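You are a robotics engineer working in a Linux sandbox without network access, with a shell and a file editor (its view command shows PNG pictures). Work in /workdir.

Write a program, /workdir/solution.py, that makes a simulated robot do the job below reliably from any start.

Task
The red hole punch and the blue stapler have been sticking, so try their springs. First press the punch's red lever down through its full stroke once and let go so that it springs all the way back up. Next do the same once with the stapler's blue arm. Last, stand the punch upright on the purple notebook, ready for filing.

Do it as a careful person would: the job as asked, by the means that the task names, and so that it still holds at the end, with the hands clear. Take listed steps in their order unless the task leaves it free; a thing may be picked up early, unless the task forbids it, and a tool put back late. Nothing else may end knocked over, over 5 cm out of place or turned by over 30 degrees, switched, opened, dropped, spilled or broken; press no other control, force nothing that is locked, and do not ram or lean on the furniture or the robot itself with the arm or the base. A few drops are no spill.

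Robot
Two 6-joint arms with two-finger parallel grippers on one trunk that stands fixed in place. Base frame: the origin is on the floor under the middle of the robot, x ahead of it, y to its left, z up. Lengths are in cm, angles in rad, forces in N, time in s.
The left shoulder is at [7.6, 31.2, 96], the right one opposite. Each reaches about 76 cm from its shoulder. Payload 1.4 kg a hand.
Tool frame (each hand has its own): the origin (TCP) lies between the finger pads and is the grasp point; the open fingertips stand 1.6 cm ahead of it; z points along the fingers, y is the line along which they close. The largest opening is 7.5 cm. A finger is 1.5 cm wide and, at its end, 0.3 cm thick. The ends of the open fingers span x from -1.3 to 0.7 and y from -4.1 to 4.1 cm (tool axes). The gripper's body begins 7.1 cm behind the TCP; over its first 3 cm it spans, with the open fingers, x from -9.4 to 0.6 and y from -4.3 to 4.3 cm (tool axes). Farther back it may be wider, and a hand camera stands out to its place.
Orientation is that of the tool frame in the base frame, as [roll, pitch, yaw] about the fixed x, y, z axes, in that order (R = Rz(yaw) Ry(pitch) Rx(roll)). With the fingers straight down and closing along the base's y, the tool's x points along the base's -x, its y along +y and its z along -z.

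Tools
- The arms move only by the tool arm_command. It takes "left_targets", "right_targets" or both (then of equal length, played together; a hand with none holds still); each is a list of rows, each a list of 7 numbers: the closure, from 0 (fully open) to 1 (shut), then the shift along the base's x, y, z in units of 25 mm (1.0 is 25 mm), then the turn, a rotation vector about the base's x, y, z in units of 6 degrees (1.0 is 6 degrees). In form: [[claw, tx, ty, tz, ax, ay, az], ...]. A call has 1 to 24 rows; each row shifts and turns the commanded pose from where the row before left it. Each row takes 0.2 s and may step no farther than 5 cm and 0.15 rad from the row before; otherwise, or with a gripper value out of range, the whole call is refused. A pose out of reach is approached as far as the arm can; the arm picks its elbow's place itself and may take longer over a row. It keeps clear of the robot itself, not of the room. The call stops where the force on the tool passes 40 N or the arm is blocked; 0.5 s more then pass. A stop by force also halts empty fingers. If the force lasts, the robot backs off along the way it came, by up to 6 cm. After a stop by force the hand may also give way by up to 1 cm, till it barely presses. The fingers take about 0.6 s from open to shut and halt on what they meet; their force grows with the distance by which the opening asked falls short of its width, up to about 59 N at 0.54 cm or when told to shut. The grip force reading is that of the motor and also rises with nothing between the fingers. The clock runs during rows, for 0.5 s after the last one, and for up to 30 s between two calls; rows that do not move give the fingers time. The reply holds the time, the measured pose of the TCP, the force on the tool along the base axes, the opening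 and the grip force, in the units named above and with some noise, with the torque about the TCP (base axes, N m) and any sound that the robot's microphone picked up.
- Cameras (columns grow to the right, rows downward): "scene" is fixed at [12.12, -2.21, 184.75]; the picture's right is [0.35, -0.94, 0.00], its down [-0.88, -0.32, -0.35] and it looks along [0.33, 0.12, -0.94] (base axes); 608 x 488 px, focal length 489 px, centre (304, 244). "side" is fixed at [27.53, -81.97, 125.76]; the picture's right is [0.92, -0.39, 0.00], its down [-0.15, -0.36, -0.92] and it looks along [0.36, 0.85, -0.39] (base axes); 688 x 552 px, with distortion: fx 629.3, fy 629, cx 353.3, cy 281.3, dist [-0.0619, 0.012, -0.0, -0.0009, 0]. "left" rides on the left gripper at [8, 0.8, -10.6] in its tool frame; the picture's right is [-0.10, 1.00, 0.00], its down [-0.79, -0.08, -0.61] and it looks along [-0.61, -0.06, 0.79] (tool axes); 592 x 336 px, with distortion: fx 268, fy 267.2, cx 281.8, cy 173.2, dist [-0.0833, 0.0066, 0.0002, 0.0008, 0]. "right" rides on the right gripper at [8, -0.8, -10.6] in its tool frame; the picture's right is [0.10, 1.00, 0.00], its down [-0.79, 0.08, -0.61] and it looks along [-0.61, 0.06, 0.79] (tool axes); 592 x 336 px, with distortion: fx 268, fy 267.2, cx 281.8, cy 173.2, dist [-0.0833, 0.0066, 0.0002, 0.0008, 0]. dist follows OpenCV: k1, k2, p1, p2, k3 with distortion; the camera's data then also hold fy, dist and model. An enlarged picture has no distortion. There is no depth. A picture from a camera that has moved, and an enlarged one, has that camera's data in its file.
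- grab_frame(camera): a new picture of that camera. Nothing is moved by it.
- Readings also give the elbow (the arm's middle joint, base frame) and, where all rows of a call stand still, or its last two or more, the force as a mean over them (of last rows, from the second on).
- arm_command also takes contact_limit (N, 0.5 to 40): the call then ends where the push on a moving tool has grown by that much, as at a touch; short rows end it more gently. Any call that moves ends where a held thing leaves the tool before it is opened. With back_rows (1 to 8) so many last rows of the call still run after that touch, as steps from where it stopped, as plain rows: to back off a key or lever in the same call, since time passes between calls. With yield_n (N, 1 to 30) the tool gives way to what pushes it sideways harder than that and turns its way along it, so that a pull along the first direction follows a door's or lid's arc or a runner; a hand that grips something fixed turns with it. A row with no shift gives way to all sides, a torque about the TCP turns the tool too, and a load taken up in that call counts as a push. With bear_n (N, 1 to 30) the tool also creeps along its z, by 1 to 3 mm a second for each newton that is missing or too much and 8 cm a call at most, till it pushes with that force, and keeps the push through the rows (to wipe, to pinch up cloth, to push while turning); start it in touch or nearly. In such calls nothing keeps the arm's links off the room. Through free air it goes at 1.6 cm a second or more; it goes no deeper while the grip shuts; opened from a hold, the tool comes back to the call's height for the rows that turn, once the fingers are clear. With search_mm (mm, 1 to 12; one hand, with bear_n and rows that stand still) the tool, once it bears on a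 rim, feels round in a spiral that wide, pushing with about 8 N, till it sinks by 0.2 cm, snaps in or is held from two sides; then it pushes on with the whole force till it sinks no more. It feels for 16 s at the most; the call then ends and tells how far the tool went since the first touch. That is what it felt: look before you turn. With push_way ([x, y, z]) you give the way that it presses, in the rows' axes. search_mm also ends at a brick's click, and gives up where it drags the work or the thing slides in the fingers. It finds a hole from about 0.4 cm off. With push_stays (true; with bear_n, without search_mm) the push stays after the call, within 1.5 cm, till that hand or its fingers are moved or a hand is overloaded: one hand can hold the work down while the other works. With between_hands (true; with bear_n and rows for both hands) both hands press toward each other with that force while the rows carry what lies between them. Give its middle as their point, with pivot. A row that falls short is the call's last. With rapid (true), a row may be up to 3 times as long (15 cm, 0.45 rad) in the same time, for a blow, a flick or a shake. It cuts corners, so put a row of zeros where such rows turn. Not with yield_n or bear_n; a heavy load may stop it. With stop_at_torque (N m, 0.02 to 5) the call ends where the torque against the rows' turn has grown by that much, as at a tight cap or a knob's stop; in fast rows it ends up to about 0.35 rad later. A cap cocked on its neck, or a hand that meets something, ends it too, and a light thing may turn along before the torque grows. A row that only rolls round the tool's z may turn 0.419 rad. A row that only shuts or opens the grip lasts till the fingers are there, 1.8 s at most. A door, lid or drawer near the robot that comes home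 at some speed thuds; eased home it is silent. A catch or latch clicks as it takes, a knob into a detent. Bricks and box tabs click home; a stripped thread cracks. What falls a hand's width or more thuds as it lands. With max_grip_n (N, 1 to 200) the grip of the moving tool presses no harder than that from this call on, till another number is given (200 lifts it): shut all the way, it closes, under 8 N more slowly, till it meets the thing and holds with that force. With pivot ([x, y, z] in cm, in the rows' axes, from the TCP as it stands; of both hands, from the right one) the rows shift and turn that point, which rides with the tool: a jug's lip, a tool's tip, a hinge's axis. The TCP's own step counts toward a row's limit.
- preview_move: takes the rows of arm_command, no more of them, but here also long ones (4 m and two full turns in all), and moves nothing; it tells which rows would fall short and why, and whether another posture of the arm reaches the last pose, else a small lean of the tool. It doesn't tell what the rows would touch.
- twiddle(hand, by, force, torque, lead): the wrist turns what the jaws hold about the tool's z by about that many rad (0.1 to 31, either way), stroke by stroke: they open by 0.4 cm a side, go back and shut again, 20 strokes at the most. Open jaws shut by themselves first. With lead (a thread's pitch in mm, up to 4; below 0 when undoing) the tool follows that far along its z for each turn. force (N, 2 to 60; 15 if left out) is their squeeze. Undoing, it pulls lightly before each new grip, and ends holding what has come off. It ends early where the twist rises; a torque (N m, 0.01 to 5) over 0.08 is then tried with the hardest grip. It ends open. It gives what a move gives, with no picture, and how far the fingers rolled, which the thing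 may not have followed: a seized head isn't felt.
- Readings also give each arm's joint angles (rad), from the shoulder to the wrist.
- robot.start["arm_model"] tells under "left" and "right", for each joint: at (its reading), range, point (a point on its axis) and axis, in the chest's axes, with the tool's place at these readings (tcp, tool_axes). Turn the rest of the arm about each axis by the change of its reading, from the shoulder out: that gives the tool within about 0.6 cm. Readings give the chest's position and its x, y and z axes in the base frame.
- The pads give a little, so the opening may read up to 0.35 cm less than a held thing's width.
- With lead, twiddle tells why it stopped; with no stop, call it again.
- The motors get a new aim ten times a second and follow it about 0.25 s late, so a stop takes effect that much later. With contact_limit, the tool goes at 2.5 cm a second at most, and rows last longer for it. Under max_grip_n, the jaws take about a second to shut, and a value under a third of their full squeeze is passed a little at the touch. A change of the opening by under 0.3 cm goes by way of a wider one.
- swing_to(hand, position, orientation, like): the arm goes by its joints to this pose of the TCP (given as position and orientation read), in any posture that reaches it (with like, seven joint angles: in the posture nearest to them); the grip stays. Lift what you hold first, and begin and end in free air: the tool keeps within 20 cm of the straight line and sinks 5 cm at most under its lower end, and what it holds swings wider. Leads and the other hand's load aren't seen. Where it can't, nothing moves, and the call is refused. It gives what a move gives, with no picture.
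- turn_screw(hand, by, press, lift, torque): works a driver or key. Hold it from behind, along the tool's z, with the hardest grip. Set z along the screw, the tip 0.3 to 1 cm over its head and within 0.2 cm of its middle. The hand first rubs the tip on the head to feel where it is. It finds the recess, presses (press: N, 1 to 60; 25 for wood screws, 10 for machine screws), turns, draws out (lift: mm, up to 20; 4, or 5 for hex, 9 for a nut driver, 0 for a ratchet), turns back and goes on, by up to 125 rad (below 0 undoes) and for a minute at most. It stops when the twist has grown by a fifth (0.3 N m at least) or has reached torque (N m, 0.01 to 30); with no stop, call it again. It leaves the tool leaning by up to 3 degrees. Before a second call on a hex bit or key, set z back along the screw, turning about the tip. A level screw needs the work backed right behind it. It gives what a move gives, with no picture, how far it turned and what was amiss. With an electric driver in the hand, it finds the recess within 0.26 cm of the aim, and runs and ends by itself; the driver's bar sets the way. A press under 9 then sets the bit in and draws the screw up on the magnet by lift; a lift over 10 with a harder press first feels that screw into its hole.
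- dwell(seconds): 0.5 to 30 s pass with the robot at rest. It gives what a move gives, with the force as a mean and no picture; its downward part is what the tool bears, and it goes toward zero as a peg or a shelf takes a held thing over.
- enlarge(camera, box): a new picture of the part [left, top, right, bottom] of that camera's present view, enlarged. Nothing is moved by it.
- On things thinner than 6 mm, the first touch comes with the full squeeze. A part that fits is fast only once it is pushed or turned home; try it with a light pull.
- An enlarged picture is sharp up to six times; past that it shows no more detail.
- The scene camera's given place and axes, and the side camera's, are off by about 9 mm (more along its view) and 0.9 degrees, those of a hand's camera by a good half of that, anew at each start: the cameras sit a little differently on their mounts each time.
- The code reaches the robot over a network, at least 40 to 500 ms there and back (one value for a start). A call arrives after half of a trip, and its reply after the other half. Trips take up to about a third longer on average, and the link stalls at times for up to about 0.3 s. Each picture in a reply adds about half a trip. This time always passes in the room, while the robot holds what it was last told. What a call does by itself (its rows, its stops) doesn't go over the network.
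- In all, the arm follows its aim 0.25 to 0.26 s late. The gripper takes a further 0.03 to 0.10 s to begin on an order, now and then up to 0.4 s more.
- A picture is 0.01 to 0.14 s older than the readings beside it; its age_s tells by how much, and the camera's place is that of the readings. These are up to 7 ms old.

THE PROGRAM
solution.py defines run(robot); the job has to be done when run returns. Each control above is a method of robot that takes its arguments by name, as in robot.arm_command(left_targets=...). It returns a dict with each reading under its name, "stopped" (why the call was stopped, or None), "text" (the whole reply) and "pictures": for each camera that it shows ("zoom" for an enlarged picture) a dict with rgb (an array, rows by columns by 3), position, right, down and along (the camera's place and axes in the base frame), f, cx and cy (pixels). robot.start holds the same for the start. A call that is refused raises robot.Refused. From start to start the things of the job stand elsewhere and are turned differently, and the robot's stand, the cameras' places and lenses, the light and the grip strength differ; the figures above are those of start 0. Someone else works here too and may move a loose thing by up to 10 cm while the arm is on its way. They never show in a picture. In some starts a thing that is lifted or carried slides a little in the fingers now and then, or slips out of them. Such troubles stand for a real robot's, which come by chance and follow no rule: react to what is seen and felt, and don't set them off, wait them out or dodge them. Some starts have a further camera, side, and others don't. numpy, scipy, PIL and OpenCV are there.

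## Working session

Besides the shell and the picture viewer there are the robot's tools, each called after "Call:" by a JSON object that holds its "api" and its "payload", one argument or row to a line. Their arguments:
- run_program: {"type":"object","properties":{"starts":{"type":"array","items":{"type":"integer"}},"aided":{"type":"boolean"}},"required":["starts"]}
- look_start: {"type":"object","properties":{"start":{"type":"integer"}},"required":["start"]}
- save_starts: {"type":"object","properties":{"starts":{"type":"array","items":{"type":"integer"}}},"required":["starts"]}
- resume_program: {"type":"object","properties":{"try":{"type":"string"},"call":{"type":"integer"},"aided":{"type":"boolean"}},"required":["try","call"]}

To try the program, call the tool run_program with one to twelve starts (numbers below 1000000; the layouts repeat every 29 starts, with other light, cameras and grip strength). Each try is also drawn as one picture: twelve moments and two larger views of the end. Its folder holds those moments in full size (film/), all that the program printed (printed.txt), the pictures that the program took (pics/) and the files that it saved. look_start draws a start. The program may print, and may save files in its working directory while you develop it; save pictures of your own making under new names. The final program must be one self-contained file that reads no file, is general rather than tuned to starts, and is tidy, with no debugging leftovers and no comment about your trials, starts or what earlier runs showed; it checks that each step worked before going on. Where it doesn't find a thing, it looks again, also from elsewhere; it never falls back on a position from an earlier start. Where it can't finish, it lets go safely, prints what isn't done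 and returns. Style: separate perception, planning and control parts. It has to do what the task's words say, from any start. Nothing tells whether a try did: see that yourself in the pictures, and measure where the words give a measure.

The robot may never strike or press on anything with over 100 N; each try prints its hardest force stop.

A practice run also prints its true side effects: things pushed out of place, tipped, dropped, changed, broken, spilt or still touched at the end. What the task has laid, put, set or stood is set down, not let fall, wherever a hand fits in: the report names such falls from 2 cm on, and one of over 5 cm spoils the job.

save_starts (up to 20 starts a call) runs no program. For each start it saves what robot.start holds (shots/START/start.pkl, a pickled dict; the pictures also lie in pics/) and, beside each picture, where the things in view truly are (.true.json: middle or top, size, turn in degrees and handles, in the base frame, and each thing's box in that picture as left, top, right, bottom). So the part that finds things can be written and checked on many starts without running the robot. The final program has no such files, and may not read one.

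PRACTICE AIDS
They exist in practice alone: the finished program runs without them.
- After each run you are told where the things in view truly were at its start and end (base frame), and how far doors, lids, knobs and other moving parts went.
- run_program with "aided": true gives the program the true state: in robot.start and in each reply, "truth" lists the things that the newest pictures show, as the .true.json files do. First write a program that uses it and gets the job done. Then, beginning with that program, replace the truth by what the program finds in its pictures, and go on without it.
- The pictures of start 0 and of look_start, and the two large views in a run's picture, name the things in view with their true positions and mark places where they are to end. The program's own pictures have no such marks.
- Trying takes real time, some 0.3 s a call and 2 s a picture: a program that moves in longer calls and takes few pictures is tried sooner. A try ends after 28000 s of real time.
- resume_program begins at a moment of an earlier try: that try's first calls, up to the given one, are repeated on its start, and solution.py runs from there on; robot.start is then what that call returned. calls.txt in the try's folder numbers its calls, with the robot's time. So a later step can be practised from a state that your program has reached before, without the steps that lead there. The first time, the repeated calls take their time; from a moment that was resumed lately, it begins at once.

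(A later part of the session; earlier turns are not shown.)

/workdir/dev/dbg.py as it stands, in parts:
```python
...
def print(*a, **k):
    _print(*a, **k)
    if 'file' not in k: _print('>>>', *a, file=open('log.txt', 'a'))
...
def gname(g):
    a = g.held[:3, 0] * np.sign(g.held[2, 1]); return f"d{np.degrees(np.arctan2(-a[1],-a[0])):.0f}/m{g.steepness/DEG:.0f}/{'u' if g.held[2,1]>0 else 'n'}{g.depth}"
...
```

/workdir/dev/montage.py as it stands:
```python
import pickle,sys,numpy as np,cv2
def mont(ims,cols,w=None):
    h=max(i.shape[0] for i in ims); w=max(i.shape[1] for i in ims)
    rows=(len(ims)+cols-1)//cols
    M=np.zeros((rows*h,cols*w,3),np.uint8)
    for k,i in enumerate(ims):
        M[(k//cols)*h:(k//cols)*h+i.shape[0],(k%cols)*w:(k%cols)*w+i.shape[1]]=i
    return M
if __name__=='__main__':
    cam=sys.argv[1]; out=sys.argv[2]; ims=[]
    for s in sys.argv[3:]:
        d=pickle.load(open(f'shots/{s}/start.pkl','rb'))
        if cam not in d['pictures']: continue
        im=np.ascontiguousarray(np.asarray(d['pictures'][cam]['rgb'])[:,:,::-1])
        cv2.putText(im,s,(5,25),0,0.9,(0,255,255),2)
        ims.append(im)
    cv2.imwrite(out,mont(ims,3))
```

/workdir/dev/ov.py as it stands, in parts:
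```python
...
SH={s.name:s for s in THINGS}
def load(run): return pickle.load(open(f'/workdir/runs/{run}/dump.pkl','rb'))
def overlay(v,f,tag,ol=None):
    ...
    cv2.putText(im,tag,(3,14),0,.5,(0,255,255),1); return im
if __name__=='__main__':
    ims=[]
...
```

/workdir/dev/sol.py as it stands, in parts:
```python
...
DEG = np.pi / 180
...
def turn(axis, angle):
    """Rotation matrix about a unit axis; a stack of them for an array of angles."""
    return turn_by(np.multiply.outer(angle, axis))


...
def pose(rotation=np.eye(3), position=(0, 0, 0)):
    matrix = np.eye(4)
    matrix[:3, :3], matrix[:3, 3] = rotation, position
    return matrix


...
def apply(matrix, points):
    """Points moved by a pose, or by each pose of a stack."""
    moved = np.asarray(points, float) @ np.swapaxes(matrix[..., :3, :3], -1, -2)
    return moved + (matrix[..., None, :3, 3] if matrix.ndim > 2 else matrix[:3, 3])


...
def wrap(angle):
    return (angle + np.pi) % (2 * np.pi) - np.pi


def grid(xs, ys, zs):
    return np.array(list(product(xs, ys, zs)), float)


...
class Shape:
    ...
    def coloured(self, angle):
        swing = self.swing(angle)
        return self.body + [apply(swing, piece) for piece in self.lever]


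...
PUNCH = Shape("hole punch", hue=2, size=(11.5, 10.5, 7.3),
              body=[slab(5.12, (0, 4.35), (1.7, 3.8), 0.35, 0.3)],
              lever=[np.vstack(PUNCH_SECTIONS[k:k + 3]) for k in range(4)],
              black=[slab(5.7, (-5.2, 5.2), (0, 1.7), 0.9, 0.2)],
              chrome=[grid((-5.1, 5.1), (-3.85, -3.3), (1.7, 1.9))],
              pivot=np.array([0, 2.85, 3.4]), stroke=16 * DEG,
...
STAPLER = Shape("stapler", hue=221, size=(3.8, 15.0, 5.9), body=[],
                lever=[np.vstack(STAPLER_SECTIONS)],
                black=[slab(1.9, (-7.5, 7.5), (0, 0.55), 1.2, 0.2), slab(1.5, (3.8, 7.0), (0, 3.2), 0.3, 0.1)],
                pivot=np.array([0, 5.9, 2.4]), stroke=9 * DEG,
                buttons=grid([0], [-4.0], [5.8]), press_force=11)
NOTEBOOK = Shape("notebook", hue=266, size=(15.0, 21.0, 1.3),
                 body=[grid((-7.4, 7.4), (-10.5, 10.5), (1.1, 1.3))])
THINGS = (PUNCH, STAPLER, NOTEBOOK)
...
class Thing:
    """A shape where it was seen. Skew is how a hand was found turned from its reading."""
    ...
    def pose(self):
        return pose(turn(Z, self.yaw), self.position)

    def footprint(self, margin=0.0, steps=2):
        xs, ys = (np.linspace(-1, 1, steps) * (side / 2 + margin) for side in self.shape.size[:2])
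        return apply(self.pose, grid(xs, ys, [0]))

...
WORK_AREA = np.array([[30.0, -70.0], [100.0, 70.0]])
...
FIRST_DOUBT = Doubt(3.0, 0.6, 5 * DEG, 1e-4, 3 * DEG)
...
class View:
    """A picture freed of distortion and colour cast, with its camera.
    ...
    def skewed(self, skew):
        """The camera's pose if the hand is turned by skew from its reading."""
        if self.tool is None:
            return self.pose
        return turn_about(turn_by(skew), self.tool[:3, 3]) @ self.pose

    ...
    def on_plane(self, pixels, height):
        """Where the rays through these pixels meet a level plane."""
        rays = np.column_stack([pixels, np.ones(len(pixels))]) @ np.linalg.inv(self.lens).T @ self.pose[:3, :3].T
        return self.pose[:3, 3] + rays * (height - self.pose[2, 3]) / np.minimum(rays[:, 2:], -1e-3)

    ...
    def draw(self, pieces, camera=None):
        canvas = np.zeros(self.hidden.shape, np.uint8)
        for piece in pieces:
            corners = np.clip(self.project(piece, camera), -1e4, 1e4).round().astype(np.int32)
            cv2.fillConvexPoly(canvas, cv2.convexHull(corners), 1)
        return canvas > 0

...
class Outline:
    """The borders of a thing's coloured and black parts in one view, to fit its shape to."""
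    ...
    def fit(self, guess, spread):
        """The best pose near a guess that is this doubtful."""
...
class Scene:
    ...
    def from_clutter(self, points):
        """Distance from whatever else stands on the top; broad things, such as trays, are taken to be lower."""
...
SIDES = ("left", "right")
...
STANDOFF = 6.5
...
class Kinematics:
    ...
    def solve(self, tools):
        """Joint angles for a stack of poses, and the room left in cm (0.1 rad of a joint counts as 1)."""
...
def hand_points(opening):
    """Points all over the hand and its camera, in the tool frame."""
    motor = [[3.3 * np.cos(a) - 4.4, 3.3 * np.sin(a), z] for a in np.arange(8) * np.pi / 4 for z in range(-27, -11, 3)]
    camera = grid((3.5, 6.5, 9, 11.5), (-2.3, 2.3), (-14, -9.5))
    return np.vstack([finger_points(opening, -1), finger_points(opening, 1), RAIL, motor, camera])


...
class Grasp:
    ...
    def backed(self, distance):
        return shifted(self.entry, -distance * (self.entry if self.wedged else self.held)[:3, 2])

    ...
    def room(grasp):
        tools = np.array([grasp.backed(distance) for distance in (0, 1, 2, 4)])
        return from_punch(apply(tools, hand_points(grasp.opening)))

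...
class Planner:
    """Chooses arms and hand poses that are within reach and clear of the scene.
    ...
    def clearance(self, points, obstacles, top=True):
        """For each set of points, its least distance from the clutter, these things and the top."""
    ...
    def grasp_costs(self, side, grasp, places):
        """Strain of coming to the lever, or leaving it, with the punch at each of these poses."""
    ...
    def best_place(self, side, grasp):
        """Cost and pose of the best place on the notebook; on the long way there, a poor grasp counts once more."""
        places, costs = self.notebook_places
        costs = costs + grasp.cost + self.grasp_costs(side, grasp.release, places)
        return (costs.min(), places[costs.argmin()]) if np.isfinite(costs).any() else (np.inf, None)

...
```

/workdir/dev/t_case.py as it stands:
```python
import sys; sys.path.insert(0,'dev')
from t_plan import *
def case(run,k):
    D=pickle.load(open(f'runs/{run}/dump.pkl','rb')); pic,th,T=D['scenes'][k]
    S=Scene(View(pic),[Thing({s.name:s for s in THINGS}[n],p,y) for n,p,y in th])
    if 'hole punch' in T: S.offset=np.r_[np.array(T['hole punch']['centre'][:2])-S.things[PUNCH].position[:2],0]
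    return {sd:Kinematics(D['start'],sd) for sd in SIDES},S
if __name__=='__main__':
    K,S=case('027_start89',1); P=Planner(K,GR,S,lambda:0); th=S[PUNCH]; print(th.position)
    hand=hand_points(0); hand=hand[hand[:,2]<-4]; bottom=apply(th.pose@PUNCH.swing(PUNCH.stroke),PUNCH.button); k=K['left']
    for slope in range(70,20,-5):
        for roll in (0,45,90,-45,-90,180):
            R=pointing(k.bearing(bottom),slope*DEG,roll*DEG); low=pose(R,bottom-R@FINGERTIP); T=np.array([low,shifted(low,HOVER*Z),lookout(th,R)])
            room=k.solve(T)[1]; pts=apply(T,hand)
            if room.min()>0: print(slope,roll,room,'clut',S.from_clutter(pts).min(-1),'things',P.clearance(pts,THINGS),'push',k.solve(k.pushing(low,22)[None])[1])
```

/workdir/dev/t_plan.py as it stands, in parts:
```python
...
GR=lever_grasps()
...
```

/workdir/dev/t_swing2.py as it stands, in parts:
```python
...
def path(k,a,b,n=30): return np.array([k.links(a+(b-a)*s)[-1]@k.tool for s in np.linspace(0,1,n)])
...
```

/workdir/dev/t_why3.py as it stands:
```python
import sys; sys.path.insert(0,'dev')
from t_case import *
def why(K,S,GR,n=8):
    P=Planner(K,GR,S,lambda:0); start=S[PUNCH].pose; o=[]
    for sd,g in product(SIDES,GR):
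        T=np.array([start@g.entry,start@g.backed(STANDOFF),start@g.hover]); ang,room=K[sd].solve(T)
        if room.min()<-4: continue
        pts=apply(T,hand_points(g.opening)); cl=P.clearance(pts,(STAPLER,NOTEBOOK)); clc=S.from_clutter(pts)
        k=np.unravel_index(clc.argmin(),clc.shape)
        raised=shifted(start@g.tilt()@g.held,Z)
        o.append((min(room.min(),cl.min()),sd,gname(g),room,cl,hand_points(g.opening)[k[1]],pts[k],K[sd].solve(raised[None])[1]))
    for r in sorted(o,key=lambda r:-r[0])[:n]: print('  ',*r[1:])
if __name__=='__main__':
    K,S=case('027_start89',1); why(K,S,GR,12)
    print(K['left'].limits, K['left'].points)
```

View /workdir/dev/m1.png

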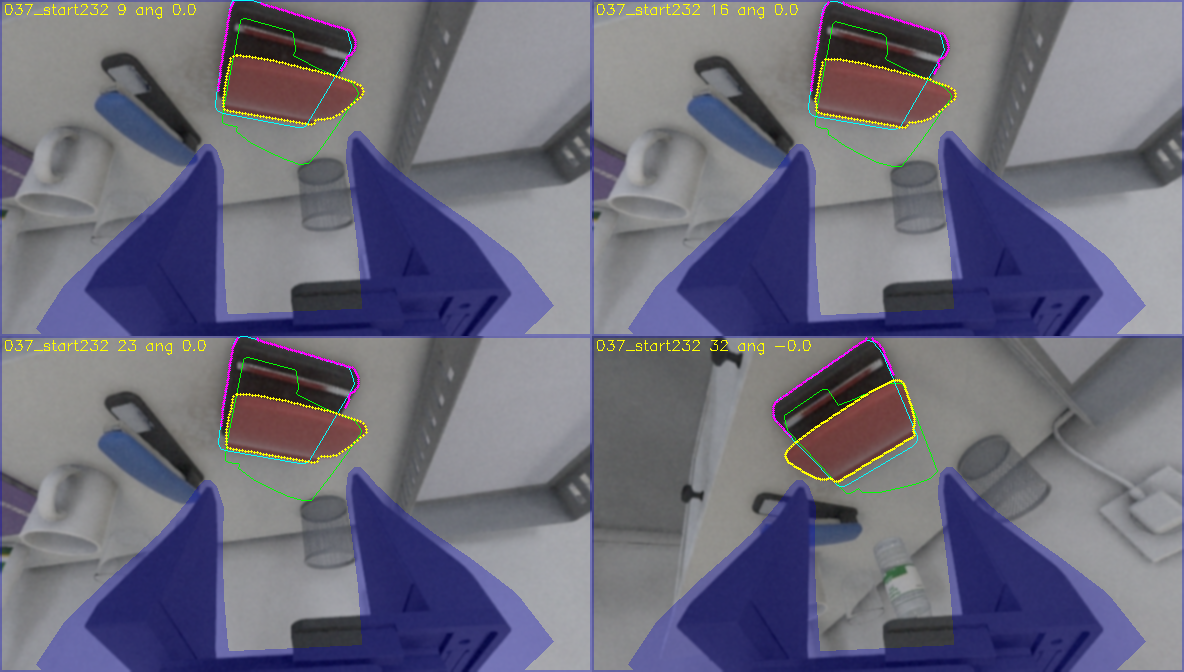

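```bash
cd /workdir && cat > dev/t_232.py <<'EOF'
import sys; sys.path.insert(0,'dev')
from ov import *
D=load('037_start232'); ims=[]
for n in (9,16):
    v=View(*D['views'][n]); r=[f for f in D['fits'] if f['n']==n][0]
    g=Thing(PUNCH,*r['guess']); ol=Outline(v,PUNCH,g.position)
    f=ol.fit(g,FIRST_DOUBT); print(f.position,f.skew/DEG,f.match,f.cost); ims.append(overlay(v,f,'from guess',ol))
    g2=replace(g,position=r['true'][0]); f=ol.fit(g2,FIRST_DOUBT); print(f.position,f.skew/DEG,f.match,f.cost); ims.append(overlay(v,f,'from true',ol))
    ims.append(overlay(v,g,'guess',ol))
cv2.imwrite('dev/m1.png',mont(ims,3))
EOF
python3 dev/t_232.py
```

```text
[61.54 17.62 80.38] [ -6.26 -13.2    1.5 ] 0.5595696736207022 161.4979089425402
[56.88 20.43 79.21] [ 1.   -1.88  1.03] 0.9718228031953522 17.057578204065763
[56.87 19.94 80.34] [2.89 2.97 0.64] 0.42887117079311793 212.93925349002245
[56.85 20.4  79.12] [ 1.04 -1.85  1.26] 0.9709106855722848 18.446094448093167
```

View /workdir/dev/m1.png

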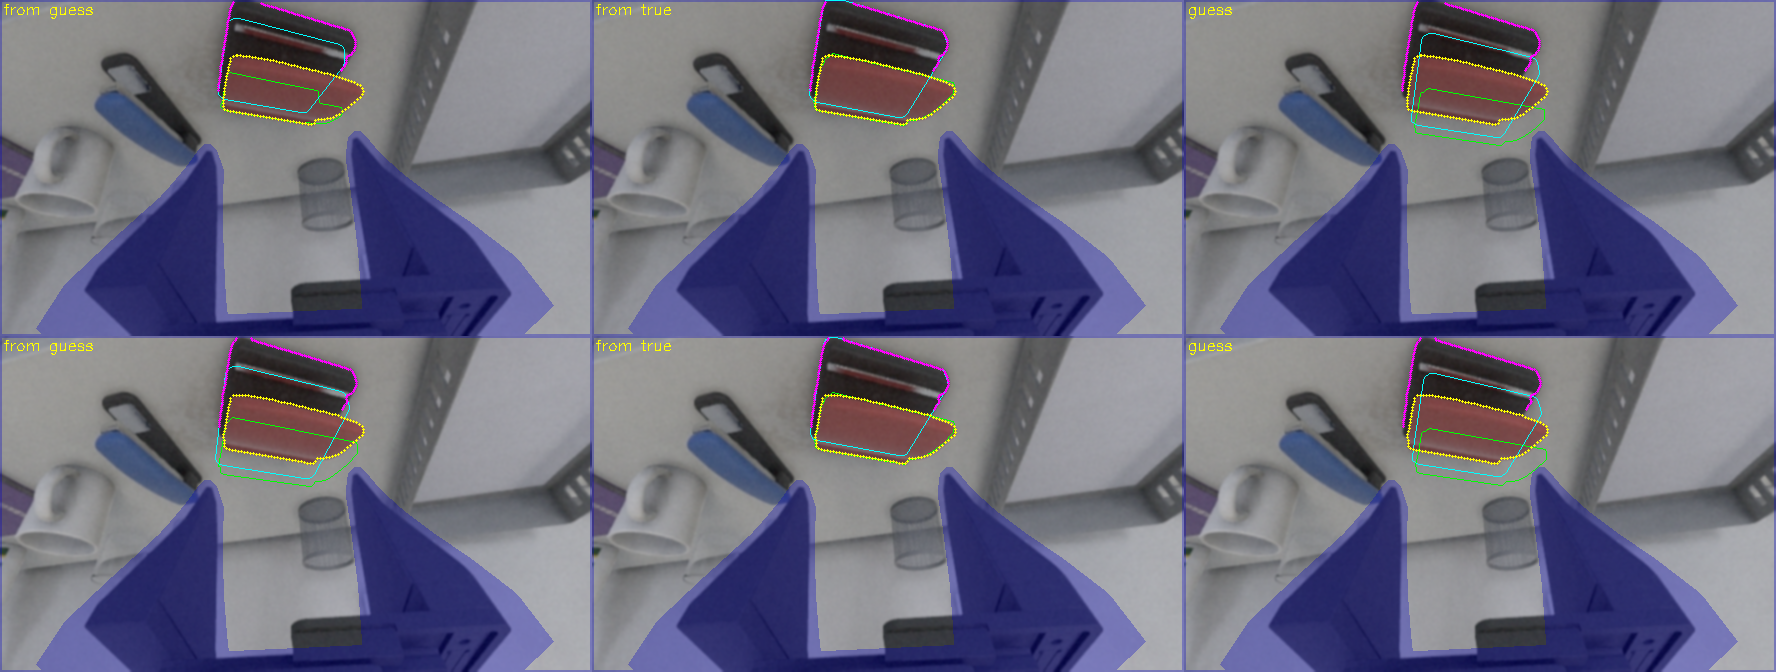

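```bash
cd /workdir && cat > dev/mk_first.py <<'EOF'
import sys,glob; sys.path.insert(0,'dev')
from ov import *
out=[]
for p in sorted(glob.glob('runs/0[23]*_start*/dump.pkl')):
    try: D=pickle.load(open(p,'rb'))
    except Exception as e: print(p,e); continue
    seen=set()
    for r in D['fits']:
        if r['n'] in seen or r['name']=='notebook' or r['true'] is None: continue
        seen.add(r['n'])
        if tuple(r['spread'])[:2]!=(3.0,0.6) or r['n'] not in D['views']: continue
        if np.linalg.norm((r['guess'][0]-r['true'][0])[:2])>5: continue
        if abs(wrap(r['guess'][1]-r['true'][1]*DEG))>10*DEG: continue
        a=D['views'][r['n']]
        out.append((p.split('/')[1],r['n'],r['name'],({k:v for k,v in a[0].items()},*a[1:]),r['guess'],r['true']))
print(len(out)); pickle.dump(out,open('dev/first.pkl','wb'))
EOF
python3 dev/mk_first.py; ls -la dev/first.pkl
```

```text
244
-rw-r--r-- 1 agent agent 145846484 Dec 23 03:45 dev/first.pkl
```

```bash
cd /workdir && cat > dev/t_first.py <<'EOF'
import sys,time; sys.path.insert(0,'dev')
from ov import *
from multiprocessing import Pool
F=pickle.load(open('dev/first.pkl','rb'))
def centred(ol,guess):
    v=ol.view
    for _ in range(2):
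        drawn=v.draw([apply(guess.pose,p) for p in ol.shape.coloured(guess.angle)],v.skewed(guess.skew))&~v.hidden
        seen=ol.mask&~v.hidden
        if not drawn.any() or not seen.any(): break
        a,b=v.on_plane(np.array([np.argwhere(m).mean(0)[::-1] for m in (drawn,seen)]),guess.position[2]+0.75*ol.shape.size[2])
        guess=replace(guess,position=guess.position+b-a)
    return guess
def one(i):
    run,n,name,args,guess,true=F[i]; rng=np.random.default_rng(i); sh=SH[name]; v=View(*args); res=[]
    for k in range(2):
        a=rng.uniform(0,2*np.pi); g=Thing(sh,np.r_[true[0][:2]+3.3*np.array([np.cos(a),np.sin(a)]),guess[0][2]],guess[1])
        ol=Outline(v,sh,g.position)
        f0=ol.fit(g,FIRST_DOUBT); f1=ol.fit(centred(ol,g),FIRST_DOUBT)
        res.append([(f.match,f.cost,np.linalg.norm((f.position-true[0])[:2])) for f in (f0,f1)])
    return res
if __name__=='__main__':
    R=np.array(Pool(2).map(one,range(len(F))))
    bad=(R[...,0]<.78)|(R[...,2]>2)
    print(bad.sum((0,1)), np.median(R[...,2],(0,1)), np.percentile(R[...,2],95,axis=(0,1)))
    for i in np.flatnonzero(bad.any((1,2))): print(F[i][:3],R[i].reshape(-1))
EOF
time python3 dev/t_first.py
```

```text
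[30  3] [0.63 0.61] [1.62 1.27]
('022_start0', 6, 'hole punch') [  0.41 241.9    4.6    0.97  17.93   0.45   0.97  17.32   0.46   0.97  16.76   0.45]
('025_start33', 58, 'hole punch') [  0.18 284.26   2.67   0.98  28.73   0.73   0.98  27.8    0.71   0.98  27.36   0.76]
('025_start40', 59, 'hole punch') [  0.64 141.81  10.71   0.98  44.85   0.87   0.98  43.4    0.94   0.98  42.77   0.91]
('025_start43', 57, 'hole punch') [  0.65 180.76   4.83   0.93  27.23   0.37   0.93  26.12   0.37   0.93  25.4    0.37]
('026_start61', 7, 'hole punch') [  0.97  44.67   0.27   0.97  44.47   0.25   0.57 195.53   4.99   0.97  41.09   0.38]
('026_start69', 7, 'hole punch') [  0.66 162.45   4.06   0.98  18.8    1.04   0.97  16.98   1.01   0.97  15.95   0.96]
('026_start71', 7, 'hole punch') [  0.57 177.31   8.32   0.98  52.34   0.51   0.98  60.57   0.47   0.98  60.13   0.44]
('027_start87', 7, 'hole punch') [  0.36 249.56   0.76   0.97  19.34   0.74   0.35 252.33   0.71   0.97  19.71   0.74]
('027_start87', 17, 'hole punch') [  0.12 291.99   0.78   0.98  16.99   0.86   0.98  14.99   0.81   0.98  14.29   0.83]
('027_start91', 59, 'hole punch') [  0.98  20.56   1.08   0.98  19.71   1.12   0.2  259.51   0.69   0.98  22.97   1.03]
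('027_start94', 109, 'hole punch') [  0.77 107.12   0.97   0.77 106.2    1.02   0.77 108.13   1.04   0.77 107.79   1.07]
('030_start119', 89, 'hole punch') [ 0.97 37.25  0.91  0.97 38.49  0.73  0.97 38.01  0.59  0.97 51.56  3.14]
('030_start123', 93, 'hole punch') [  0.49 211.47   2.95   0.97  61.54   0.28   0.97  58.38   0.17   0.97  57.72   0.24]
('030_start124', 7, 'hole punch') [  0.96  37.12   0.76   0.97  35.39   0.61   0.48 215.     7.02   0.97  36.04   0.7 ]
('030_start129', 7, 'hole punch') [  0.97  42.91   0.17   0.97  42.26   0.38   0.52 220.34   3.26   0.97  46.59   0.37]
('030_start129', 58, 'hole punch') [  0.55 196.1    9.48   0.98  58.02   0.35   0.98  47.     0.16   0.98  46.2    0.17]
('032_start175', 104, 'hole punch') [  0.97  64.75   0.69   0.97  64.37   0.7    0.63 202.43  10.06   0.97  64.49   0.76]
('032_start181', 68, 'hole punch') [  0.67 188.72   6.56   0.96  54.05   0.59   0.96  56.99   0.54   0.96  56.41   0.56]
('033_start147', 9, 'hole punch') [  0.86 101.99   2.96   0.99   7.03   1.02   0.99   6.41   0.89   0.99   6.03   0.93]
('033_start147', 73, 'hole punch') [  0.97  34.57   1.31   0.97  33.64   1.33   0.57 216.51   3.47   0.97  37.9    1.2 ]
('033_start149', 43, 'hole punch') [  0.38 276.84   6.21   0.97  84.81   1.58   0.97  68.74   1.6    0.97  68.14   1.58]
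('033_start175', 9, 'hole punch') [  0.99  51.35   1.47   0.99  50.11   1.43   0.8  146.62   3.61   0.99  49.69   1.48]
('037_start232', 16, 'hole punch') [  0.69 140.74   1.33   0.97  18.29   0.38   0.97  16.69   0.44   0.97  16.2    0.4 ]
('037_start232', 23, 'hole punch') [  0.97  16.6    0.44   0.97  15.95   0.46   0.7  139.22   1.28   0.97  18.5    0.49]
('037_start232', 32, 'hole punch') [  0.58 165.34   3.74   0.97  20.91   0.55   0.97  18.66   0.4    0.97  18.2    0.34]
('037_start232', 88, 'hole punch') [  0.95  70.23   0.61   0.95  69.7    0.62   0.6  219.51   6.14   0.96  76.62   0.55]
('037_start241', 9, 'hole punch') [  0.63 159.4    6.14   0.97  46.35   0.77   0.98  59.07   0.67   0.97  59.33   0.66]
('037_start241', 28, 'hole punch') [  0.98  18.58   0.56   0.98  17.97   0.6    0.58 162.92   5.54   0.98  19.02   0.63]
('037_start249', 64, 'hole punch') [  0.97  37.94   0.96   0.97  37.59   0.97   0.49 226.59   1.41   0.97  33.26   0.99]
real	4m8.208s
user	7m46.362s
sys	0m2.116s
```

```bash
cd /workdir && cat > dev/t_253.py <<'EOF'
import sys; sys.path.insert(0,'dev')
from t_why3 import *
K,S=case('037_start253',3); print(S[PUNCH].position,S[PUNCH].yaw/DEG,S.offset); why(K,S,GR,14)
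P=Planner(K,GR,S,lambda:0); start=S[PUNCH].pose
picks=[(g.cost+P.grasp_costs(sd,g,start[None])[0],sd,g) for sd,g in product(SIDES,GR)]
for c,sd,g in sorted((p for p in picks if p[0]<np.inf),key=lambda p:p[0]): print(c,sd,gname(g),P.best_place(sd,g)[0])
EOF
python3 dev/t_253.py; cat dev/t_mc.py
```

```text
[56.6 30.5 80. ] 159.4222489703408 [-0.8 -0.7  0. ]
   left d44/m20/n2.2 [4.8 3.2 0.5] [0.  0.  3.4] [-5.8  5.  -7.1] [56.9 44.2 86.9] [4.8]
   left d44/m20/n1.75 [4.8 3.1 0.1] [0.  0.  3.5] [-5.8  5.  -7.1] [56.8 44.6 86.9] [4.7]
   left d44/m35/n2.2 [5.2 4.2 2.2] [0. 0. 2.] [ 0.7  3.  -7.1] [51.2 39.9 89.1] [3.8]
   left d44/m35/n1.75 [5.1 4.1 1.9] [0.  0.  2.3] [ 0.7  2.8 -7.1] [51.  40.2 89.5] [3.7]
   left d44/m35/n1.3 [5.1 4.  1.7] [0.  0.  2.6] [ 0.7  2.7 -5.9] [51.3 39.7 88.9] [3.7]
   left d44/m45/n2.2 [4.8 4.1 2.1] [0.  0.  2.9] [ 0.7  3.6 -7.1] [51.3 39.3 89.9] [2.7]
   left d44/m45/n1.75 [4.8 4.  1.9] [0.  0.  3.2] [ 0.7  3.4 -7.1] [51.2 39.6 90.3] [2.6]
   left d44/m45/n1.3 [4.8 3.9 1.7] [0.  0.  3.6] [ 0.7  3.1 -4.6] [51.9 38.6 88.6] [2.6]
   left d44/m55/n1.3 [4.2 3.3 1.2] [0.  0.  4.5] [ 0.7  3.8 -5.9] [51.6 38.5 90.3] [1.2]
   left d59/m0/n2.2 [2.5 1.3 1.3] [0.  0.  2.6] [ 0.7 -2.1 -5.9] [50.5 37.7 89.1] [2.5]
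   left d59/m0/n1.75 [2.4 1.2 1.2] [0.  0.  2.7] [ 0.7 -2.1 -5.9] [50.2 38.  89.2] [2.4]
   left d59/m0/n1.3 [2.3 1.2 1.2] [0. 0. 3.] [ 0.7 -2.1 -5.9] [49.9 38.3 89.2] [2.3]
   left d59/m10/n2.2 [3.8 3.  3. ] [0.  0.  3.1] [ 0.7 -2.1 -5.9] [50.7 37.1 90.2] [3.9]
   left d59/m10/n1.75 [3.8 2.9 2.9] [0.  0.  3.1] [ 0.7 -2.1 -4.6] [51.2 36.6 89.9] [3.9]
"""coverage under random shifts of the punch"""
import sys; sys.path.insert(0,'dev')
from t_plan import *
from multiprocessing import Pool
def one(i):
    K,S=scene_of(i); p=S.things[PUNCH]; o=[f'start {i} {S[PUNCH].position[:2]} b{wrap(p.yaw+np.pi/2)/DEG:.0f}']
    for d,a in ((5,0),(5,60),(5,-60),(9,0),(9,40),(9,-40),(8,90),(8,-90),(6,180)):
        S.things[PUNCH]=replace(p,position=p.position+d*turn(Z,a*DEG)@X); P=Planner(K,GR,S,lambda:0); q=S[PUNCH]
        if P.clearance(q.footprint(steps=6)[None],(STAPLER,),top=False)[0]<0.3 or S.from_edge(q.position)<5: continue
        r=P.press(PUNCH); r=pname(r)
        o.append(f'   {d},{a} {q.position[:2]} {r} {chain(K,S)}')
    return '\n'.join(o)
if __name__=='__main__':
    for s in Pool(2).imap(one,map(int,sys.argv[1:])): print(s,flush=True)
```

View /workdir/runs/037_start253/pics/095_scene.png

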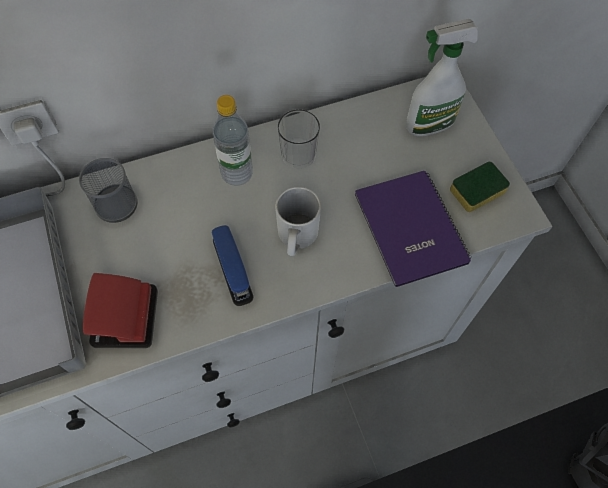

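```bash
cd /workdir && cat > dev/t_253.py <<'EOF'
import sys; sys.path.insert(0,'dev')
from t_why3 import *
K,S=case('037_start253',3); print(S[PUNCH].position,S[PUNCH].yaw/DEG,S.offset)
P=Planner(K,GR,S,lambda:0); start=S[PUNCH].pose
for sd,g in product(SIDES,GR):
    if g.depth!=2.2 and not (g.depth==1.3 and g.wedged): continue
    T=np.array([start@g.entry,start@g.backed(STANDOFF),start@g.hover]); ang,room=K[sd].solve(T)
    if room[0]<-6: continue
    pts=apply(T,hand_points(g.opening)); cl=P.clearance(pts,(STAPLER,NOTEBOOK)); clc=S.from_clutter(pts)
    k=np.unravel_index(clc.argmin(),clc.shape)
    print(sd,gname(g),'room',room,'cl',cl,hand_points(g.opening)[k[1]],pts[k],(ang[0]/DEG).round(0))
print(K['left'].limits/DEG)
import matplotlib; matplotlib.use('Agg')
EOF
python3 dev/t_253.py 2>&1 | cut -c1-200; python3 - <<'EOF'
import pickle
D=pickle.load(open('/workdir/runs/037_start253/dump.pkl','rb'))
for k,v in D['truth'].items():
    if 'tray' in k or 'punch' in k: print(k,v)
EOF
```

```text
[56.6 30.5 80. ] 159.4222489703408 [-0.8 -0.7  0. ]
left d-15/m55/u1.3 room [ -4.1  -7.8 -10.8] cl [0.4 2.7 6.4] [-3.7 -5.  -2.1] [58.2 38.8 87.1] [-10.  76.  14. 109.  77. 133.]
left d-0/m35/u2.2 room [ -4.6  -7.8 -10.6] cl [0.  1.  4.6] [-9.  -5.9 -5.9] [52.  43.8 86.9] [-16.  80.  14. 114.  58. 135.]
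left d-0/m35/u1.3 room [ -4.7  -8.5 -11.3] cl [0.  1.6 4.8] [-5.2 -4.5 -3.4] [54.9 40.7 86.5] [-17.  80.  14. 115.  58. 134.]
left d-0/m45/u2.2 room [-4.1 -5.3 -8.2] cl [0.  1.5 4.1] [-5.2 -5.4 -3.4] [54.7 40.2 86.4] [-14.  78.  14. 108.  64. 141.]
left d-0/m45/u1.3 room [-3.9 -6.  -8.9] cl [0.2 2.3 4.5] [-5.2 -4.9 -3.4] [54.8 40.6 87.2] [-14.  77.  14. 109.  64. 140.]
left d-0/m55/u2.2 room [-5.1 -4.6 -5.5] cl [0.3 1.6 4.6] [-5.2 -5.5 -3.4] [54.4 39.6 87.3] [-11.  68.  29.  95.  71. 147.]
left d-0/m55/u1.3 room [-4.9 -4.5 -6.3] cl [0.4 2.2 5.1] [-4.4 -3.8 -4.6] [55.1 39.1 89.7] [-11.  75.  14. 103.  71. 146.]
left d15/m20/u2.2 room [-4.8 -5.9 -7.4] cl [0.  0.  3.8] [-5.8 -5.  -7.1] [51.9 42.4 86.1] [-20.  84.  14. 115.  40. 136.]
left d15/m35/u2.2 room [-5.4 -4.4 -5.4] cl [0.  0.8 2.7] [-2.5 -5.9 -5.9] [55.  41.5 86.7] [-17.  65.  42.  90.  50. 149.]
left d15/m35/u1.3 room [-5.2 -4.4 -5.5] cl [0.  1.4 3.2] [-4.4 -5.1 -4.6] [53.1 41.1 86.7] [-18.  67.  37.  94.  51. 148.]
left d15/m45/n2.2 room [-4.8 -7.3 -9.7] cl [0.  1.2 3.4] [-5.2  5.4 -3.4] [62.5 38.3 86.7] [-11.  78.  14.  96.  58. -20.]
left d15/m45/n1.3 room [ -5.2  -7.8 -10.2] cl [0.2 1.3 4.2] [-1.3  4.9 -3.4] [58.6 39.2 87.2] [-12.  77.  14.  97.  58. -21.]
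left d15/m55/n1.3 room [-3.9 -6.2 -8.7] cl [0.8 1.2 5. ] [ 0.7  5.5 -3.4] [56.5 39.3 87.8] [ -9.  76.  14.  94.  68. -16.]
left d29/m0/u2.2 room [ -4.1  -8.3 -10. ] cl [0.  0.  3.1] [-2.5 -2.1 -7.1] [52.3 40.4 85.6] [-24.  80.  39. 111.  18. 122.]
left d29/m10/u2.2 room [-4.4 -3.8 -7.3] cl [0.  0.  3.6] [ 0.7 -5.  -7.1] [55.5 42.  84.7] [-23.  65.  59.  84.  24. 143.]
left d29/m10/n2.2 room [-4.1 -7.  -8.4] cl [0.  0.  3.6] [-9.   5.  -7.1] [63.6 43.2 85.6] [-21.  86.  14. 103.  23. -32.]
left d29/m20/n2.2 room [-2.4 -5.1 -7.1] cl [0.  0.  3.6] [-5.8  5.  -7.1] [60.3 42.9 86.9] [-19.  82.  14.  95.  32. -20.]
left d29/m35/n2.2 room [-0.8 -2.8 -4.9] cl [0.  0.4 2.4] [-2.5  5.9 -5.9] [57.1 41.9 86.9] [-17.  79.  14.  89.  46. -11.]
left d29/m35/n1.3 room [-1.1 -3.1 -5.3] cl [0.  0.9 3. ] [-1.9  5.1 -4.6] [56.5 41.2 86.9] [-17.  78.  14.  90.  46. -12.]
left d29/m45/n2.2 room [-0.2 -1.9 -4. ] cl [0.  0.  3.2] [ 0.7  6.  -4.6] [54.1 40.2 86.8] [-14.  77.  14.  86.  56.  -6.]
left d29/m45/n1.3 room [-0.4 -2.2 -4.4] cl [0.  0.6 3.9] [ 0.7  4.9 -3.4] [54.2 39.5 86.9] [-15.  76.  14.  88.  56.  -7.]
left d29/m55/n1.3 room [-0.  -1.6 -3.9] cl [0.4 0.4 4.8] [-3.7  5.  -2.1] [58.7 39.  87.2] [-11.  75.  14.  86.  66.  -3.]
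left d44/m0/n2.2 room [ 1.3 -4.  -5.7] cl [0.  0.  3.1] [ 0.7 -2.1 -7.1] [51.3 39.6 89.6] [-24.  66.  60.  47.   9.  -2.]
left d44/m10/n2.2 room [ 3.   1.8 -1.9] cl [0.  0.  3.3] [ 0.7 -2.1 -5.9] [51.9 37.8 90.4] [-23.  61.  64.  45.  19.   1.]
left d44/m20/n2.2 room [4.8 3.2 0.5] cl [0.  0.  3.4] [-5.8  5.  -7.1] [56.9 44.2 86.9] [-22.  56.  65.  46.  30.   4.]
left d44/m35/n2.2 room [5.2 4.2 2.2] cl [0. 0. 2.] [ 0.7  3.  -7.1] [51.2 39.9 89.1] [-19.  53.  66.  48.  45.   7.]
left d44/m35/n1.3 room [5.1 4.  1.7] cl [0.  0.  2.6] [ 0.7  2.7 -5.9] [51.3 39.7 88.9] [-20.  52.  65.  49.  45.   6.]
left d44/m45/n2.2 room [4.8 4.1 2.1] cl [0.  0.  2.9] [ 0.7  3.6 -7.1] [51.3 39.3 89.9] [-16.  51.  64.  50.  56.  10.]
left d44/m45/n1.3 room [4.8 3.9 1.7] cl [0.  0.  3.6] [ 0.7  3.1 -4.6] [51.9 38.6 88.6] [-17.  51.  64.  52.  56.   9.]
left d44/m55/n1.3 room [4.2 3.3 1.2] cl [0.  0.  4.5] [ 0.7  3.8 -5.9] [51.6 38.5 90.3] [-13.  51.  60.  55.  66.  12.]
left d59/m0/u2.2 room [-0.4 -3.6 -3.6] cl [0.  0.  2.3] [ 0.7 -2.1 -5.9] [51.9 39.4 85.3] [ -22.   48.  125.  -63.   19. -120.]
left d59/m0/n2.2 room [2.5 1.3 1.3] cl [0.  0.  2.6] [ 0.7 -2.1 -5.9] [50.5 37.7 89.1] [-25.  53. 101. -41.  16.  56.]
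left d59/m10/u2.2 room [-3.4 -6.6 -6.6] cl [0.  0.  2.9] [ 0.7 -2.1 -5.9] [51.6 39.4 86.5] [ -21.   38.  124.  -34.   27. -137.]
left d59/m10/n2.2 room [3.8 3.  3. ] cl [0.  0.  3.1] [ 0.7 -2.1 -5.9] [50.7 37.1 90.2] [-24.  47.  98. -12.  24.  37.]
left d59/m20/u2.2 room [-4.8 -7.3 -7.3] cl [0.  0.  3.1] [-1.9 -4.5 -4.6] [49.9 38.  84.5] [ -19.   32.  122.  -16.   36. -145.]
left d59/m20/n2.2 room [5.5 4.7 4.7] cl [0.  0.  3.1] [-5.8  5.  -7.1] [54.1 44.5 86.7] [-23.  43.  95.   4.  33.  30.]
left d59/m35/u2.2 room [-5.4 -6.8 -7.5] cl [0.  0.  1.6] [ 0.7 -3.  -7.1] [50.6 39.8 89.1] [ -15.   28.  117.    2.   51. -149.]
left d59/m35/u1.3 room [-5.7 -7.1 -7.8] cl [0.  0.  2.2] [ 0.7 -2.7 -5.9] [50.8 39.6 88.8] [ -16.   27.  118.    3.   50. -150.]
left d59/m35/n2.2 room [8.1 7.7 7.5] cl [0.  0.  1.6] [-2.5  5.9 -5.9] [51.8 42.  86.5] [-19.  41.  90.  20.  49.  26.]
left d59/m35/n1.3 room [8.  7.6 7.4] cl [0.  0.  2.2] [-4.4  5.1 -4.6] [53.6 42.7 87. ] [-20.  40.  90.  21.  48.  25.]
left d59/m45/u2.2 room [-5.4 -6.3 -6.7] cl [0.  0.  2.5] [ 0.7 -3.6 -7.1] [50.8 39.3 89.8] [ -11.   27.  112.   12.   61. -149.]
left d59/m45/u1.3 room [-5.6 -6.5 -7. ] cl [0.  0.  3.2] [ 0.7 -3.1 -5.9] [51.  39.1 89.6] [ -12.   26.  113.   13.   61. -150.]
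left d59/m45/n2.2 room [9.5 8.8 6.8] cl [0.  0.  2.5] [ 0.7  3.6 -5.9] [50.4 37.9 88.6] [-16.  41.  84.  28.  59.  26.]
left d59/m45/n1.3 room [9.7 8.6 6.5] cl [0.  0.  3.2] [ 0.7  3.1 -5.9] [49.9 38.3 89.3] [-17.  40.  85.  29.  59.  25.]
left d59/m55/u1.3 room [-5.2 -5.8 -6.1] cl [0.  0.  4.1] [ 0.7 -3.8 -5.9] [51.3 38.5 90.3] [  -8.   27.  107.   22.   71. -148.]
left d59/m55/n1.3 room [8.  7.2 5.1] cl [0.  0.  4.1] [ 0.7  3.8 -5.9] [50.2 37.7 90. ] [-13.  41.  78.  38.  69.  27.]
left d75/m35/u2.2 room [-2.2 -3.  -3.5] cl [0.  0.  1.6] [ 0.7 -3.  -5.9] [49.8 38.4 87.9] [ -11.   25.  128.  -19.   61. -130.]
left d75/m35/u1.3 room [-2.3 -3.2 -3.7] cl [0.  0.  2.4] [ 0.7 -2.7 -4.6] [50.  38.2 87.7] [ -12.   24.  129.  -19.   61. -131.]
left d75/m35/n2.2 room [9.4 8.7 8.4] cl [0.  0.  1.6] [-5.8  5.9 -5.9] [51.5 43.8 86.8] [-19.  33. 107.  -3.  56.  43.]
left d75/m35/n1.3 room [9.3 8.6 8.3] cl [0.  0.  2.4] [-4.4  5.1 -4.6] [51.2 42.4 86.7] [-20.  32. 109.  -3.  55.  42.]
left d75/m45/u2.2 room [-2.3 -2.9 -3.2] cl [0.  0.  2.2] [ 0.7 -3.6 -5.9] [50.  38.  88.6] [  -8.   24.  121.   -4.   70. -131.]
left d75/m45/u1.3 room [-2.4 -3.  -3.4] cl [0.  0.  2.8] [ 0.7 -3.1 -4.6] [50.2 37.9 88.3] [  -8.   22.  123.   -4.   70. -132.]
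left d75/m45/n2.2 room [11.  10.6 10.3] cl [0.  0.  2.2] [-2.5  3.6 -5.9] [51.  39.5 89. ] [-16.  33. 100.  10.  65.  42.]
left d75/m45/n1.3 room [10.9 10.5 10.1] cl [0.  0.  2.8] [-1.9  3.1 -4.6] [50.9 38.9 88.6] [-17.  32. 102.  10.  65.  41.]
left d75/m55/u1.3 room [-2.3 -2.6 -2.8] cl [0.  0.  3.7] [ 0.7 -3.8 -4.6] [50.5 37.6 88.9] [  -5.   24.  114.   10.   78. -131.]
left d75/m55/n1.3 room [11.3  9.9  7.9] cl [0.  0.  3.7] [-2.5  3.8 -5.9] [50.9 39.2 90.4] [-13.  34.  93.  23.  74.  41.]
left d90/m35/u2.2 room [ 0.5  0.1 -0.1] cl [0.  0.9 2.8] [ 0.7 -3.  -3.4] [51.  36.7 86.2] [  -5.   26.  133.  -33.   76. -115.]
left d90/m35/u1.3 room [ 0.4  0.  -0.2] cl [0.  1.1 3.2] [ 0.7 -2.7 -2.1] [51.3 36.7 86. ] [  -6.   24.  135.  -34.   76. -116.]
left d90/m35/n2.2 room [9.7 8.1 8.1] cl [0.  0.8 2.8] [-7.   5.4 -4.6] [51.  43.6 86.4] [-17.  29. 119. -21.  67.  57.]
left d90/m35/n1.3 room [9.4 7.8 7.9] cl [0.  1.1 3.2] [-7.   5.1 -4.6] [50.3 43.7 86.9] [-18.  27. 121. -21.  66.  57.]
left d90/m45/u2.2 room [0.4 0.2 0.1] cl [0.  0.8 2.5] [ 0.7 -3.6 -3.4] [51.  36.7 86.6] [  -3.   24.  125.  -15.   82. -116.]
left d90/m45/u1.3 room [0.3 0.1 0. ] cl [0.  1.4 2.9] [ 0.7 -3.1 -2.1] [51.3 36.6 86.3] [  -4.   22.  127.  -15.   82. -116.]
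left d90/m45/n2.2 room [10.8  9.8 10.2] cl [0.  0.8 2.5] [-2.5  3.6 -5.9] [49.8 38.6 88.7] [-14.  29. 111.  -4.  74.  56.]
left d90/m45/n1.3 room [10.8  9.6 10. ] cl [0.  1.3 2.9] [-1.9  3.1 -4.6] [49.9 37.9 88.3] [-15.  27. 113.  -4.  74.  56.]
left d90/m55/u1.3 room [0.5 0.5 0.4] cl [0.  1.1 3.4] [ 0.7 -3.8 -2.1] [51.3 36.5 86.7] [  -1.   24.  116.    3.   88. -115.]
left d90/m55/n1.3 room [10.8 11.  10. ] cl [0.  1.1 3.4] [-4.4  3.8 -4.6] [51.1 40.  89.5] [-12.  29. 103.  12.  81.  56.]
left d105/m35/n2.2 room [7.9 5.8 5.6] cl [0.  1.8 4. ] [-5.2  3.  -3.4] [51.2 40.2 87.7] [-12.  26. 130. -37.  84.  62.]
left d105/m35/n1.3 room [7.5 5.5 5.3] cl [0.  2.3 4.7] [-3.2  2.7 -3.4] [50.2 38.3 87.4] [-12.  25. 132. -37.  84.  62.]
left d105/m45/n2.2 room [9.3 7.6 7.8] cl [0.  1.7 3.9] [-4.4  3.6 -4.6] [50.2 39.1 88.7] [ -9.  25. 122. -19.  91.  61.]
left d105/m45/n1.3 room [8.9 7.3 7.5] cl [0.  2.3 4.6] [-3.2  3.2 -3.4] [50.3 38.1 88. ] [ -9.  23. 124. -19.  91.  61.]
left d105/m55/n1.3 room [10.1  9.6  9.8] cl [0.  2.3 4.3] [-4.4  3.8 -4.6] [50.  38.6 90. ] [ -7.  24. 114.  -2.  97.  60.]
left d121/m35/n2.2 room [6.6 4.6 4.1] cl [0.  2.6 5.2] [-3.7  3.  -2.1] [51.1 38.3 86.9] [ -6.  27. 135. -50. 103.  65.]
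left d121/m35/n1.3 room [6.4 4.2 3.8] cl [0.  3.4 5.6] [-3.7  2.7 -2.1] [50.4 38.  87.2] [ -5.  26. 138. -51. 103.  65.]
left d121/m45/n2.2 room [8.1 6.3 6.3] cl [0.  2.8 5.1] [-5.2  3.5 -3.4] [50.1 39.  88.7] [ -3.  25. 128. -32. 109.  63.]
left d121/m45/n1.3 room [7.7 5.9 6. ] cl [0.  3.4 5.8] [-3.7  3.2 -2.1] [50.5 37.9 87.7] [ -3.  23. 131. -33. 109.  63.]
left d121/m55/n1.3 room [9.5 8.2 8.6] cl [0.  3.4 5.7] [-5.2  3.8 -3.4] [49.8 38.3 89.9] [ -1.  23. 121. -14. 115.  63.]
left d136/m35/n2.2 room [4.3 4.1 3.8] cl [0.  2.4 6.1] [-3.7  2.8 -2.1] [50.3 37.6 87.1] [  1.  32. 137. -63. 123.  64.]
left d136/m35/n1.3 room [4.1 4.1 3.6] cl [0.  3.1 6.1] [-2.6  2.6 -0.9] [50.9 36.9 86.4] [  2.  31. 139. -64. 123.  64.]
left d136/m45/n2.2 room [7.4 5.9 5.7] cl [0.  3.  6.2] [-2.6  3.4 -0.9] [51.6 37.3 86.5] [  3.  29. 131. -46. 128.  62.]
left d136/m45/n1.3 room [7.2 5.6 5.5] cl [0.  3.1 7.1] [-2.6  3.  -0.9] [50.9 36.8 86.8] [  4.  27. 134. -46. 128.  63.]
left d136/m55/n2.2 room [7.9 6.9 6.3] cl [0.  3.6 4.9] [-3.7  3.8 -2.1] [50.8 37.1 88.3] [  5.  28. 123. -27. 133.  62.]
left d136/m55/n1.3 room [7.8 6.8 6.2] cl [0.  3.8 5.8] [-2.6  3.6 -0.9] [51.  36.7 87.1] [  5.  26. 125. -28. 133.  62.]
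[[-148.  173.]
 [ -88.  118.]
 [   2.  175.]
 [ -88.   88.]
 [   2.  178.]
 [-118.  118.]]
Traceback (most recent call last):
  File "/workdir/dev/t_253.py", line 13, in <module>
    import matplotlib; matplotlib.use('Agg')
    ^^^^^^^^^^^^^^^^^
ModuleNotFoundError: No module named 'matplotlib'
hole punch lever {'name': 'hole punch lever', 'centre': [56.9, 31.4, 85.8], 'handles': [[57.8, 33.9, 87.2]], 'moves': 'turns', 'axis': [-0.94, 0.34, 0.0], 'pivot': [55.6, 27.8, 83.4], 'now': -0.0, 'shut_open': [0.0, 16.0]}
hole punch {'name': 'hole punch', 'centre': [56.6, 30.5, 81.9], 'size': [11.5, 10.5, 3.8], 'yaw': 160.0, 'tilt': 0, 'foot_top_z': [80.0, 83.8]}
paper tray {'name': 'paper tray', 'centre': [66.7, 51.0, 83.2], 'size': [25.5, 34.5, 6.5], 'yaw': -90.0, 'tilt': 0, 'foot_top_z': [80.0, 86.5]}
```

```bash
cd /workdir && cat > dev/t_map.py <<'EOF'
import sys; sys.path.insert(0,'dev')
from t_case import *
from montage import mont
def draw(S,T=None):
    im=np.full(S.clutter[0][1].shape+(3,),255,np.uint8)
    for (h,l),c in zip(S.clutter[::-1],((200,200,120),(0,0,200))): im[l==0]=c
    im=cv2.resize(im,None,fx=4,fy=4,interpolation=cv2.INTER_NEAREST)
    def px(p): return ((np.asarray(p)[...,:2]-S.offset[:2]-WORK_AREA[0])/S.CELL*4+2)[...,::-1].round().astype(np.int32)
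    for sh in THINGS: cv2.polylines(im,[cv2.convexHull(px(S[sh].footprint()))],True,(0,120,0),1)
    for t in (T or {}).values():
        if 'size' in t and 'yaw' in t:
            P=apply(pose(turn(Z,t['yaw']*DEG),t['centre']),grid(np.array([-.5,.5])*t['size'][0],np.array([-.5,.5])*t['size'][1],[0]))
            cv2.polylines(im,[cv2.convexHull(px(P))],True,(0,0,0),1)
    return im[::-1,::-1][100:600,:1000]
if __name__=='__main__':
    ims=[]
    for a in sys.argv[1:]:
        run,k=a.split(':'); K,S=case(run,int(k)); T=pickle.load(open(f'runs/{run}/dump.pkl','rb'))['scenes'][int(k)][2]
        ims.append(draw(S,T))
    cv2.imwrite('dev/m1.png',mont(ims,2 if len(ims)>1 else 1))
EOF
python3 dev/t_map.py 037_start253:0 037_start253:3
python3 - <<'EOF'
import pickle,glob,numpy as np
np.set_printoptions(precision=1,suppress=True)
for p in sorted(glob.glob('/workdir/runs/0[123]*_start*/dump.pkl')):
    try: D=pickle.load(open(p,'rb'))
    except Exception: continue
    T0={t['name']:t for t in D['start'].get('truth',[])}
    if not T0 or len(D.get('scenes',[]))<2: continue
    T1=D['scenes'][1][2]
    for n in T0:
        if n in T1 and 'yaw' in T0[n]:
            d=np.array(T1[n]['centre'][:2])-T0[n]['centre'][:2]
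            if np.linalg.norm(d)>2.0: print(p.split('/')[3],n,T0[n]['centre'][:2],d,round(np.linalg.norm(d),1),'yaw',T0[n]['yaw'],T1[n]['yaw'])
EOF
```

```text
013_start2 hole punch [66.7, 22.7] [-8.4  2.4] 8.7 yaw 137.0 132.0
015_start0 hole punch [56.6, 20.1] [-0.1  3. ] 3.0 yaw -120.0 -117.0
015_start7 hole punch [69.2, 24.6] [-3.2 -7.8] 8.4 yaw -115.0 -125.0
022_start1 hole punch [62.6, 21.5] [ 6.  -2.1] 6.4 yaw 10.0 5.0
022_start3 hole punch [53.4, 26.9] [ 0.9 -5.7] 5.8 yaw -147.0 -152.0
026_start71 hole punch [54.3, 20.7] [ -1.4 -29.9] 29.9 yaw -71.0 -109.0
027_start89 hole punch [66.7, 22.7] [3.7 5.1] 6.3 yaw 137.0 137.0
027_start95 hole punch [63.4, 27.3] [-5.9 -5.3] 7.9 yaw -61.0 -65.0
030_start128 hole punch [51.4, 24.4] [3.7 3.3] 5.0 yaw 169.0 174.0
031_start146 hole punch [62.6, 21.5] [-9.8  5.4] 11.2 yaw 10.0 -7.0
031_start147 hole punch [66.7, 22.7] [-11.9  -0.1] 11.9 yaw 137.0 -167.0
031_start157 hole punch [51.4, 24.4] [ 1.3 -3.8] 4.0 yaw 169.0 -174.0
032_start186 hole punch [51.4, 24.4] [4.9 3.2] 5.9 yaw 169.0 176.0
033_start147 hole punch [66.7, 22.7] [-5.   2.4] 5.5 yaw 137.0 -176.0
033_start149 hole punch [56.1, 25.2] [-0.5 -3.9] 3.9 yaw 10.0 -23.0
033_start157 hole punch [51.4, 24.4] [ 4.3 -3.4] 5.5 yaw 169.0 -157.0
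033_start175 hole punch [62.6, 21.5] [-7.6  1.6] 7.8 yaw 10.0 -21.0
033_start184 hole punch [66.7, 17.7] [-10.5  -1.3] 10.6 yaw -7.0 -41.0
033_start204 hole punch [62.6, 21.5] [ 5.5 -1.7] 5.8 yaw 10.0 5.0
035_start20 hole punch [63.2, 24.9] [1.7 6.8] 7.0 yaw 4.0 -1.0
036_start16 hole punch [61.4, 21.0] [-6. -3.] 6.7 yaw -54.0 -53.0
037_start241 hole punch [60.9, 27.0] [ 8.1 -1.6] 8.3 yaw -59.0 -66.0
037_start245 hole punch [54.3, 20.7] [6.5 0.4] 6.5 yaw -71.0 -76.0
037_start252 hole punch [63.2, 24.9] [-6.5 -2.9] 7.1 yaw 4.0 13.0
037_start253 hole punch [64.8, 25.0] [-8.2  5.5] 9.9 yaw 170.0 160.0
```

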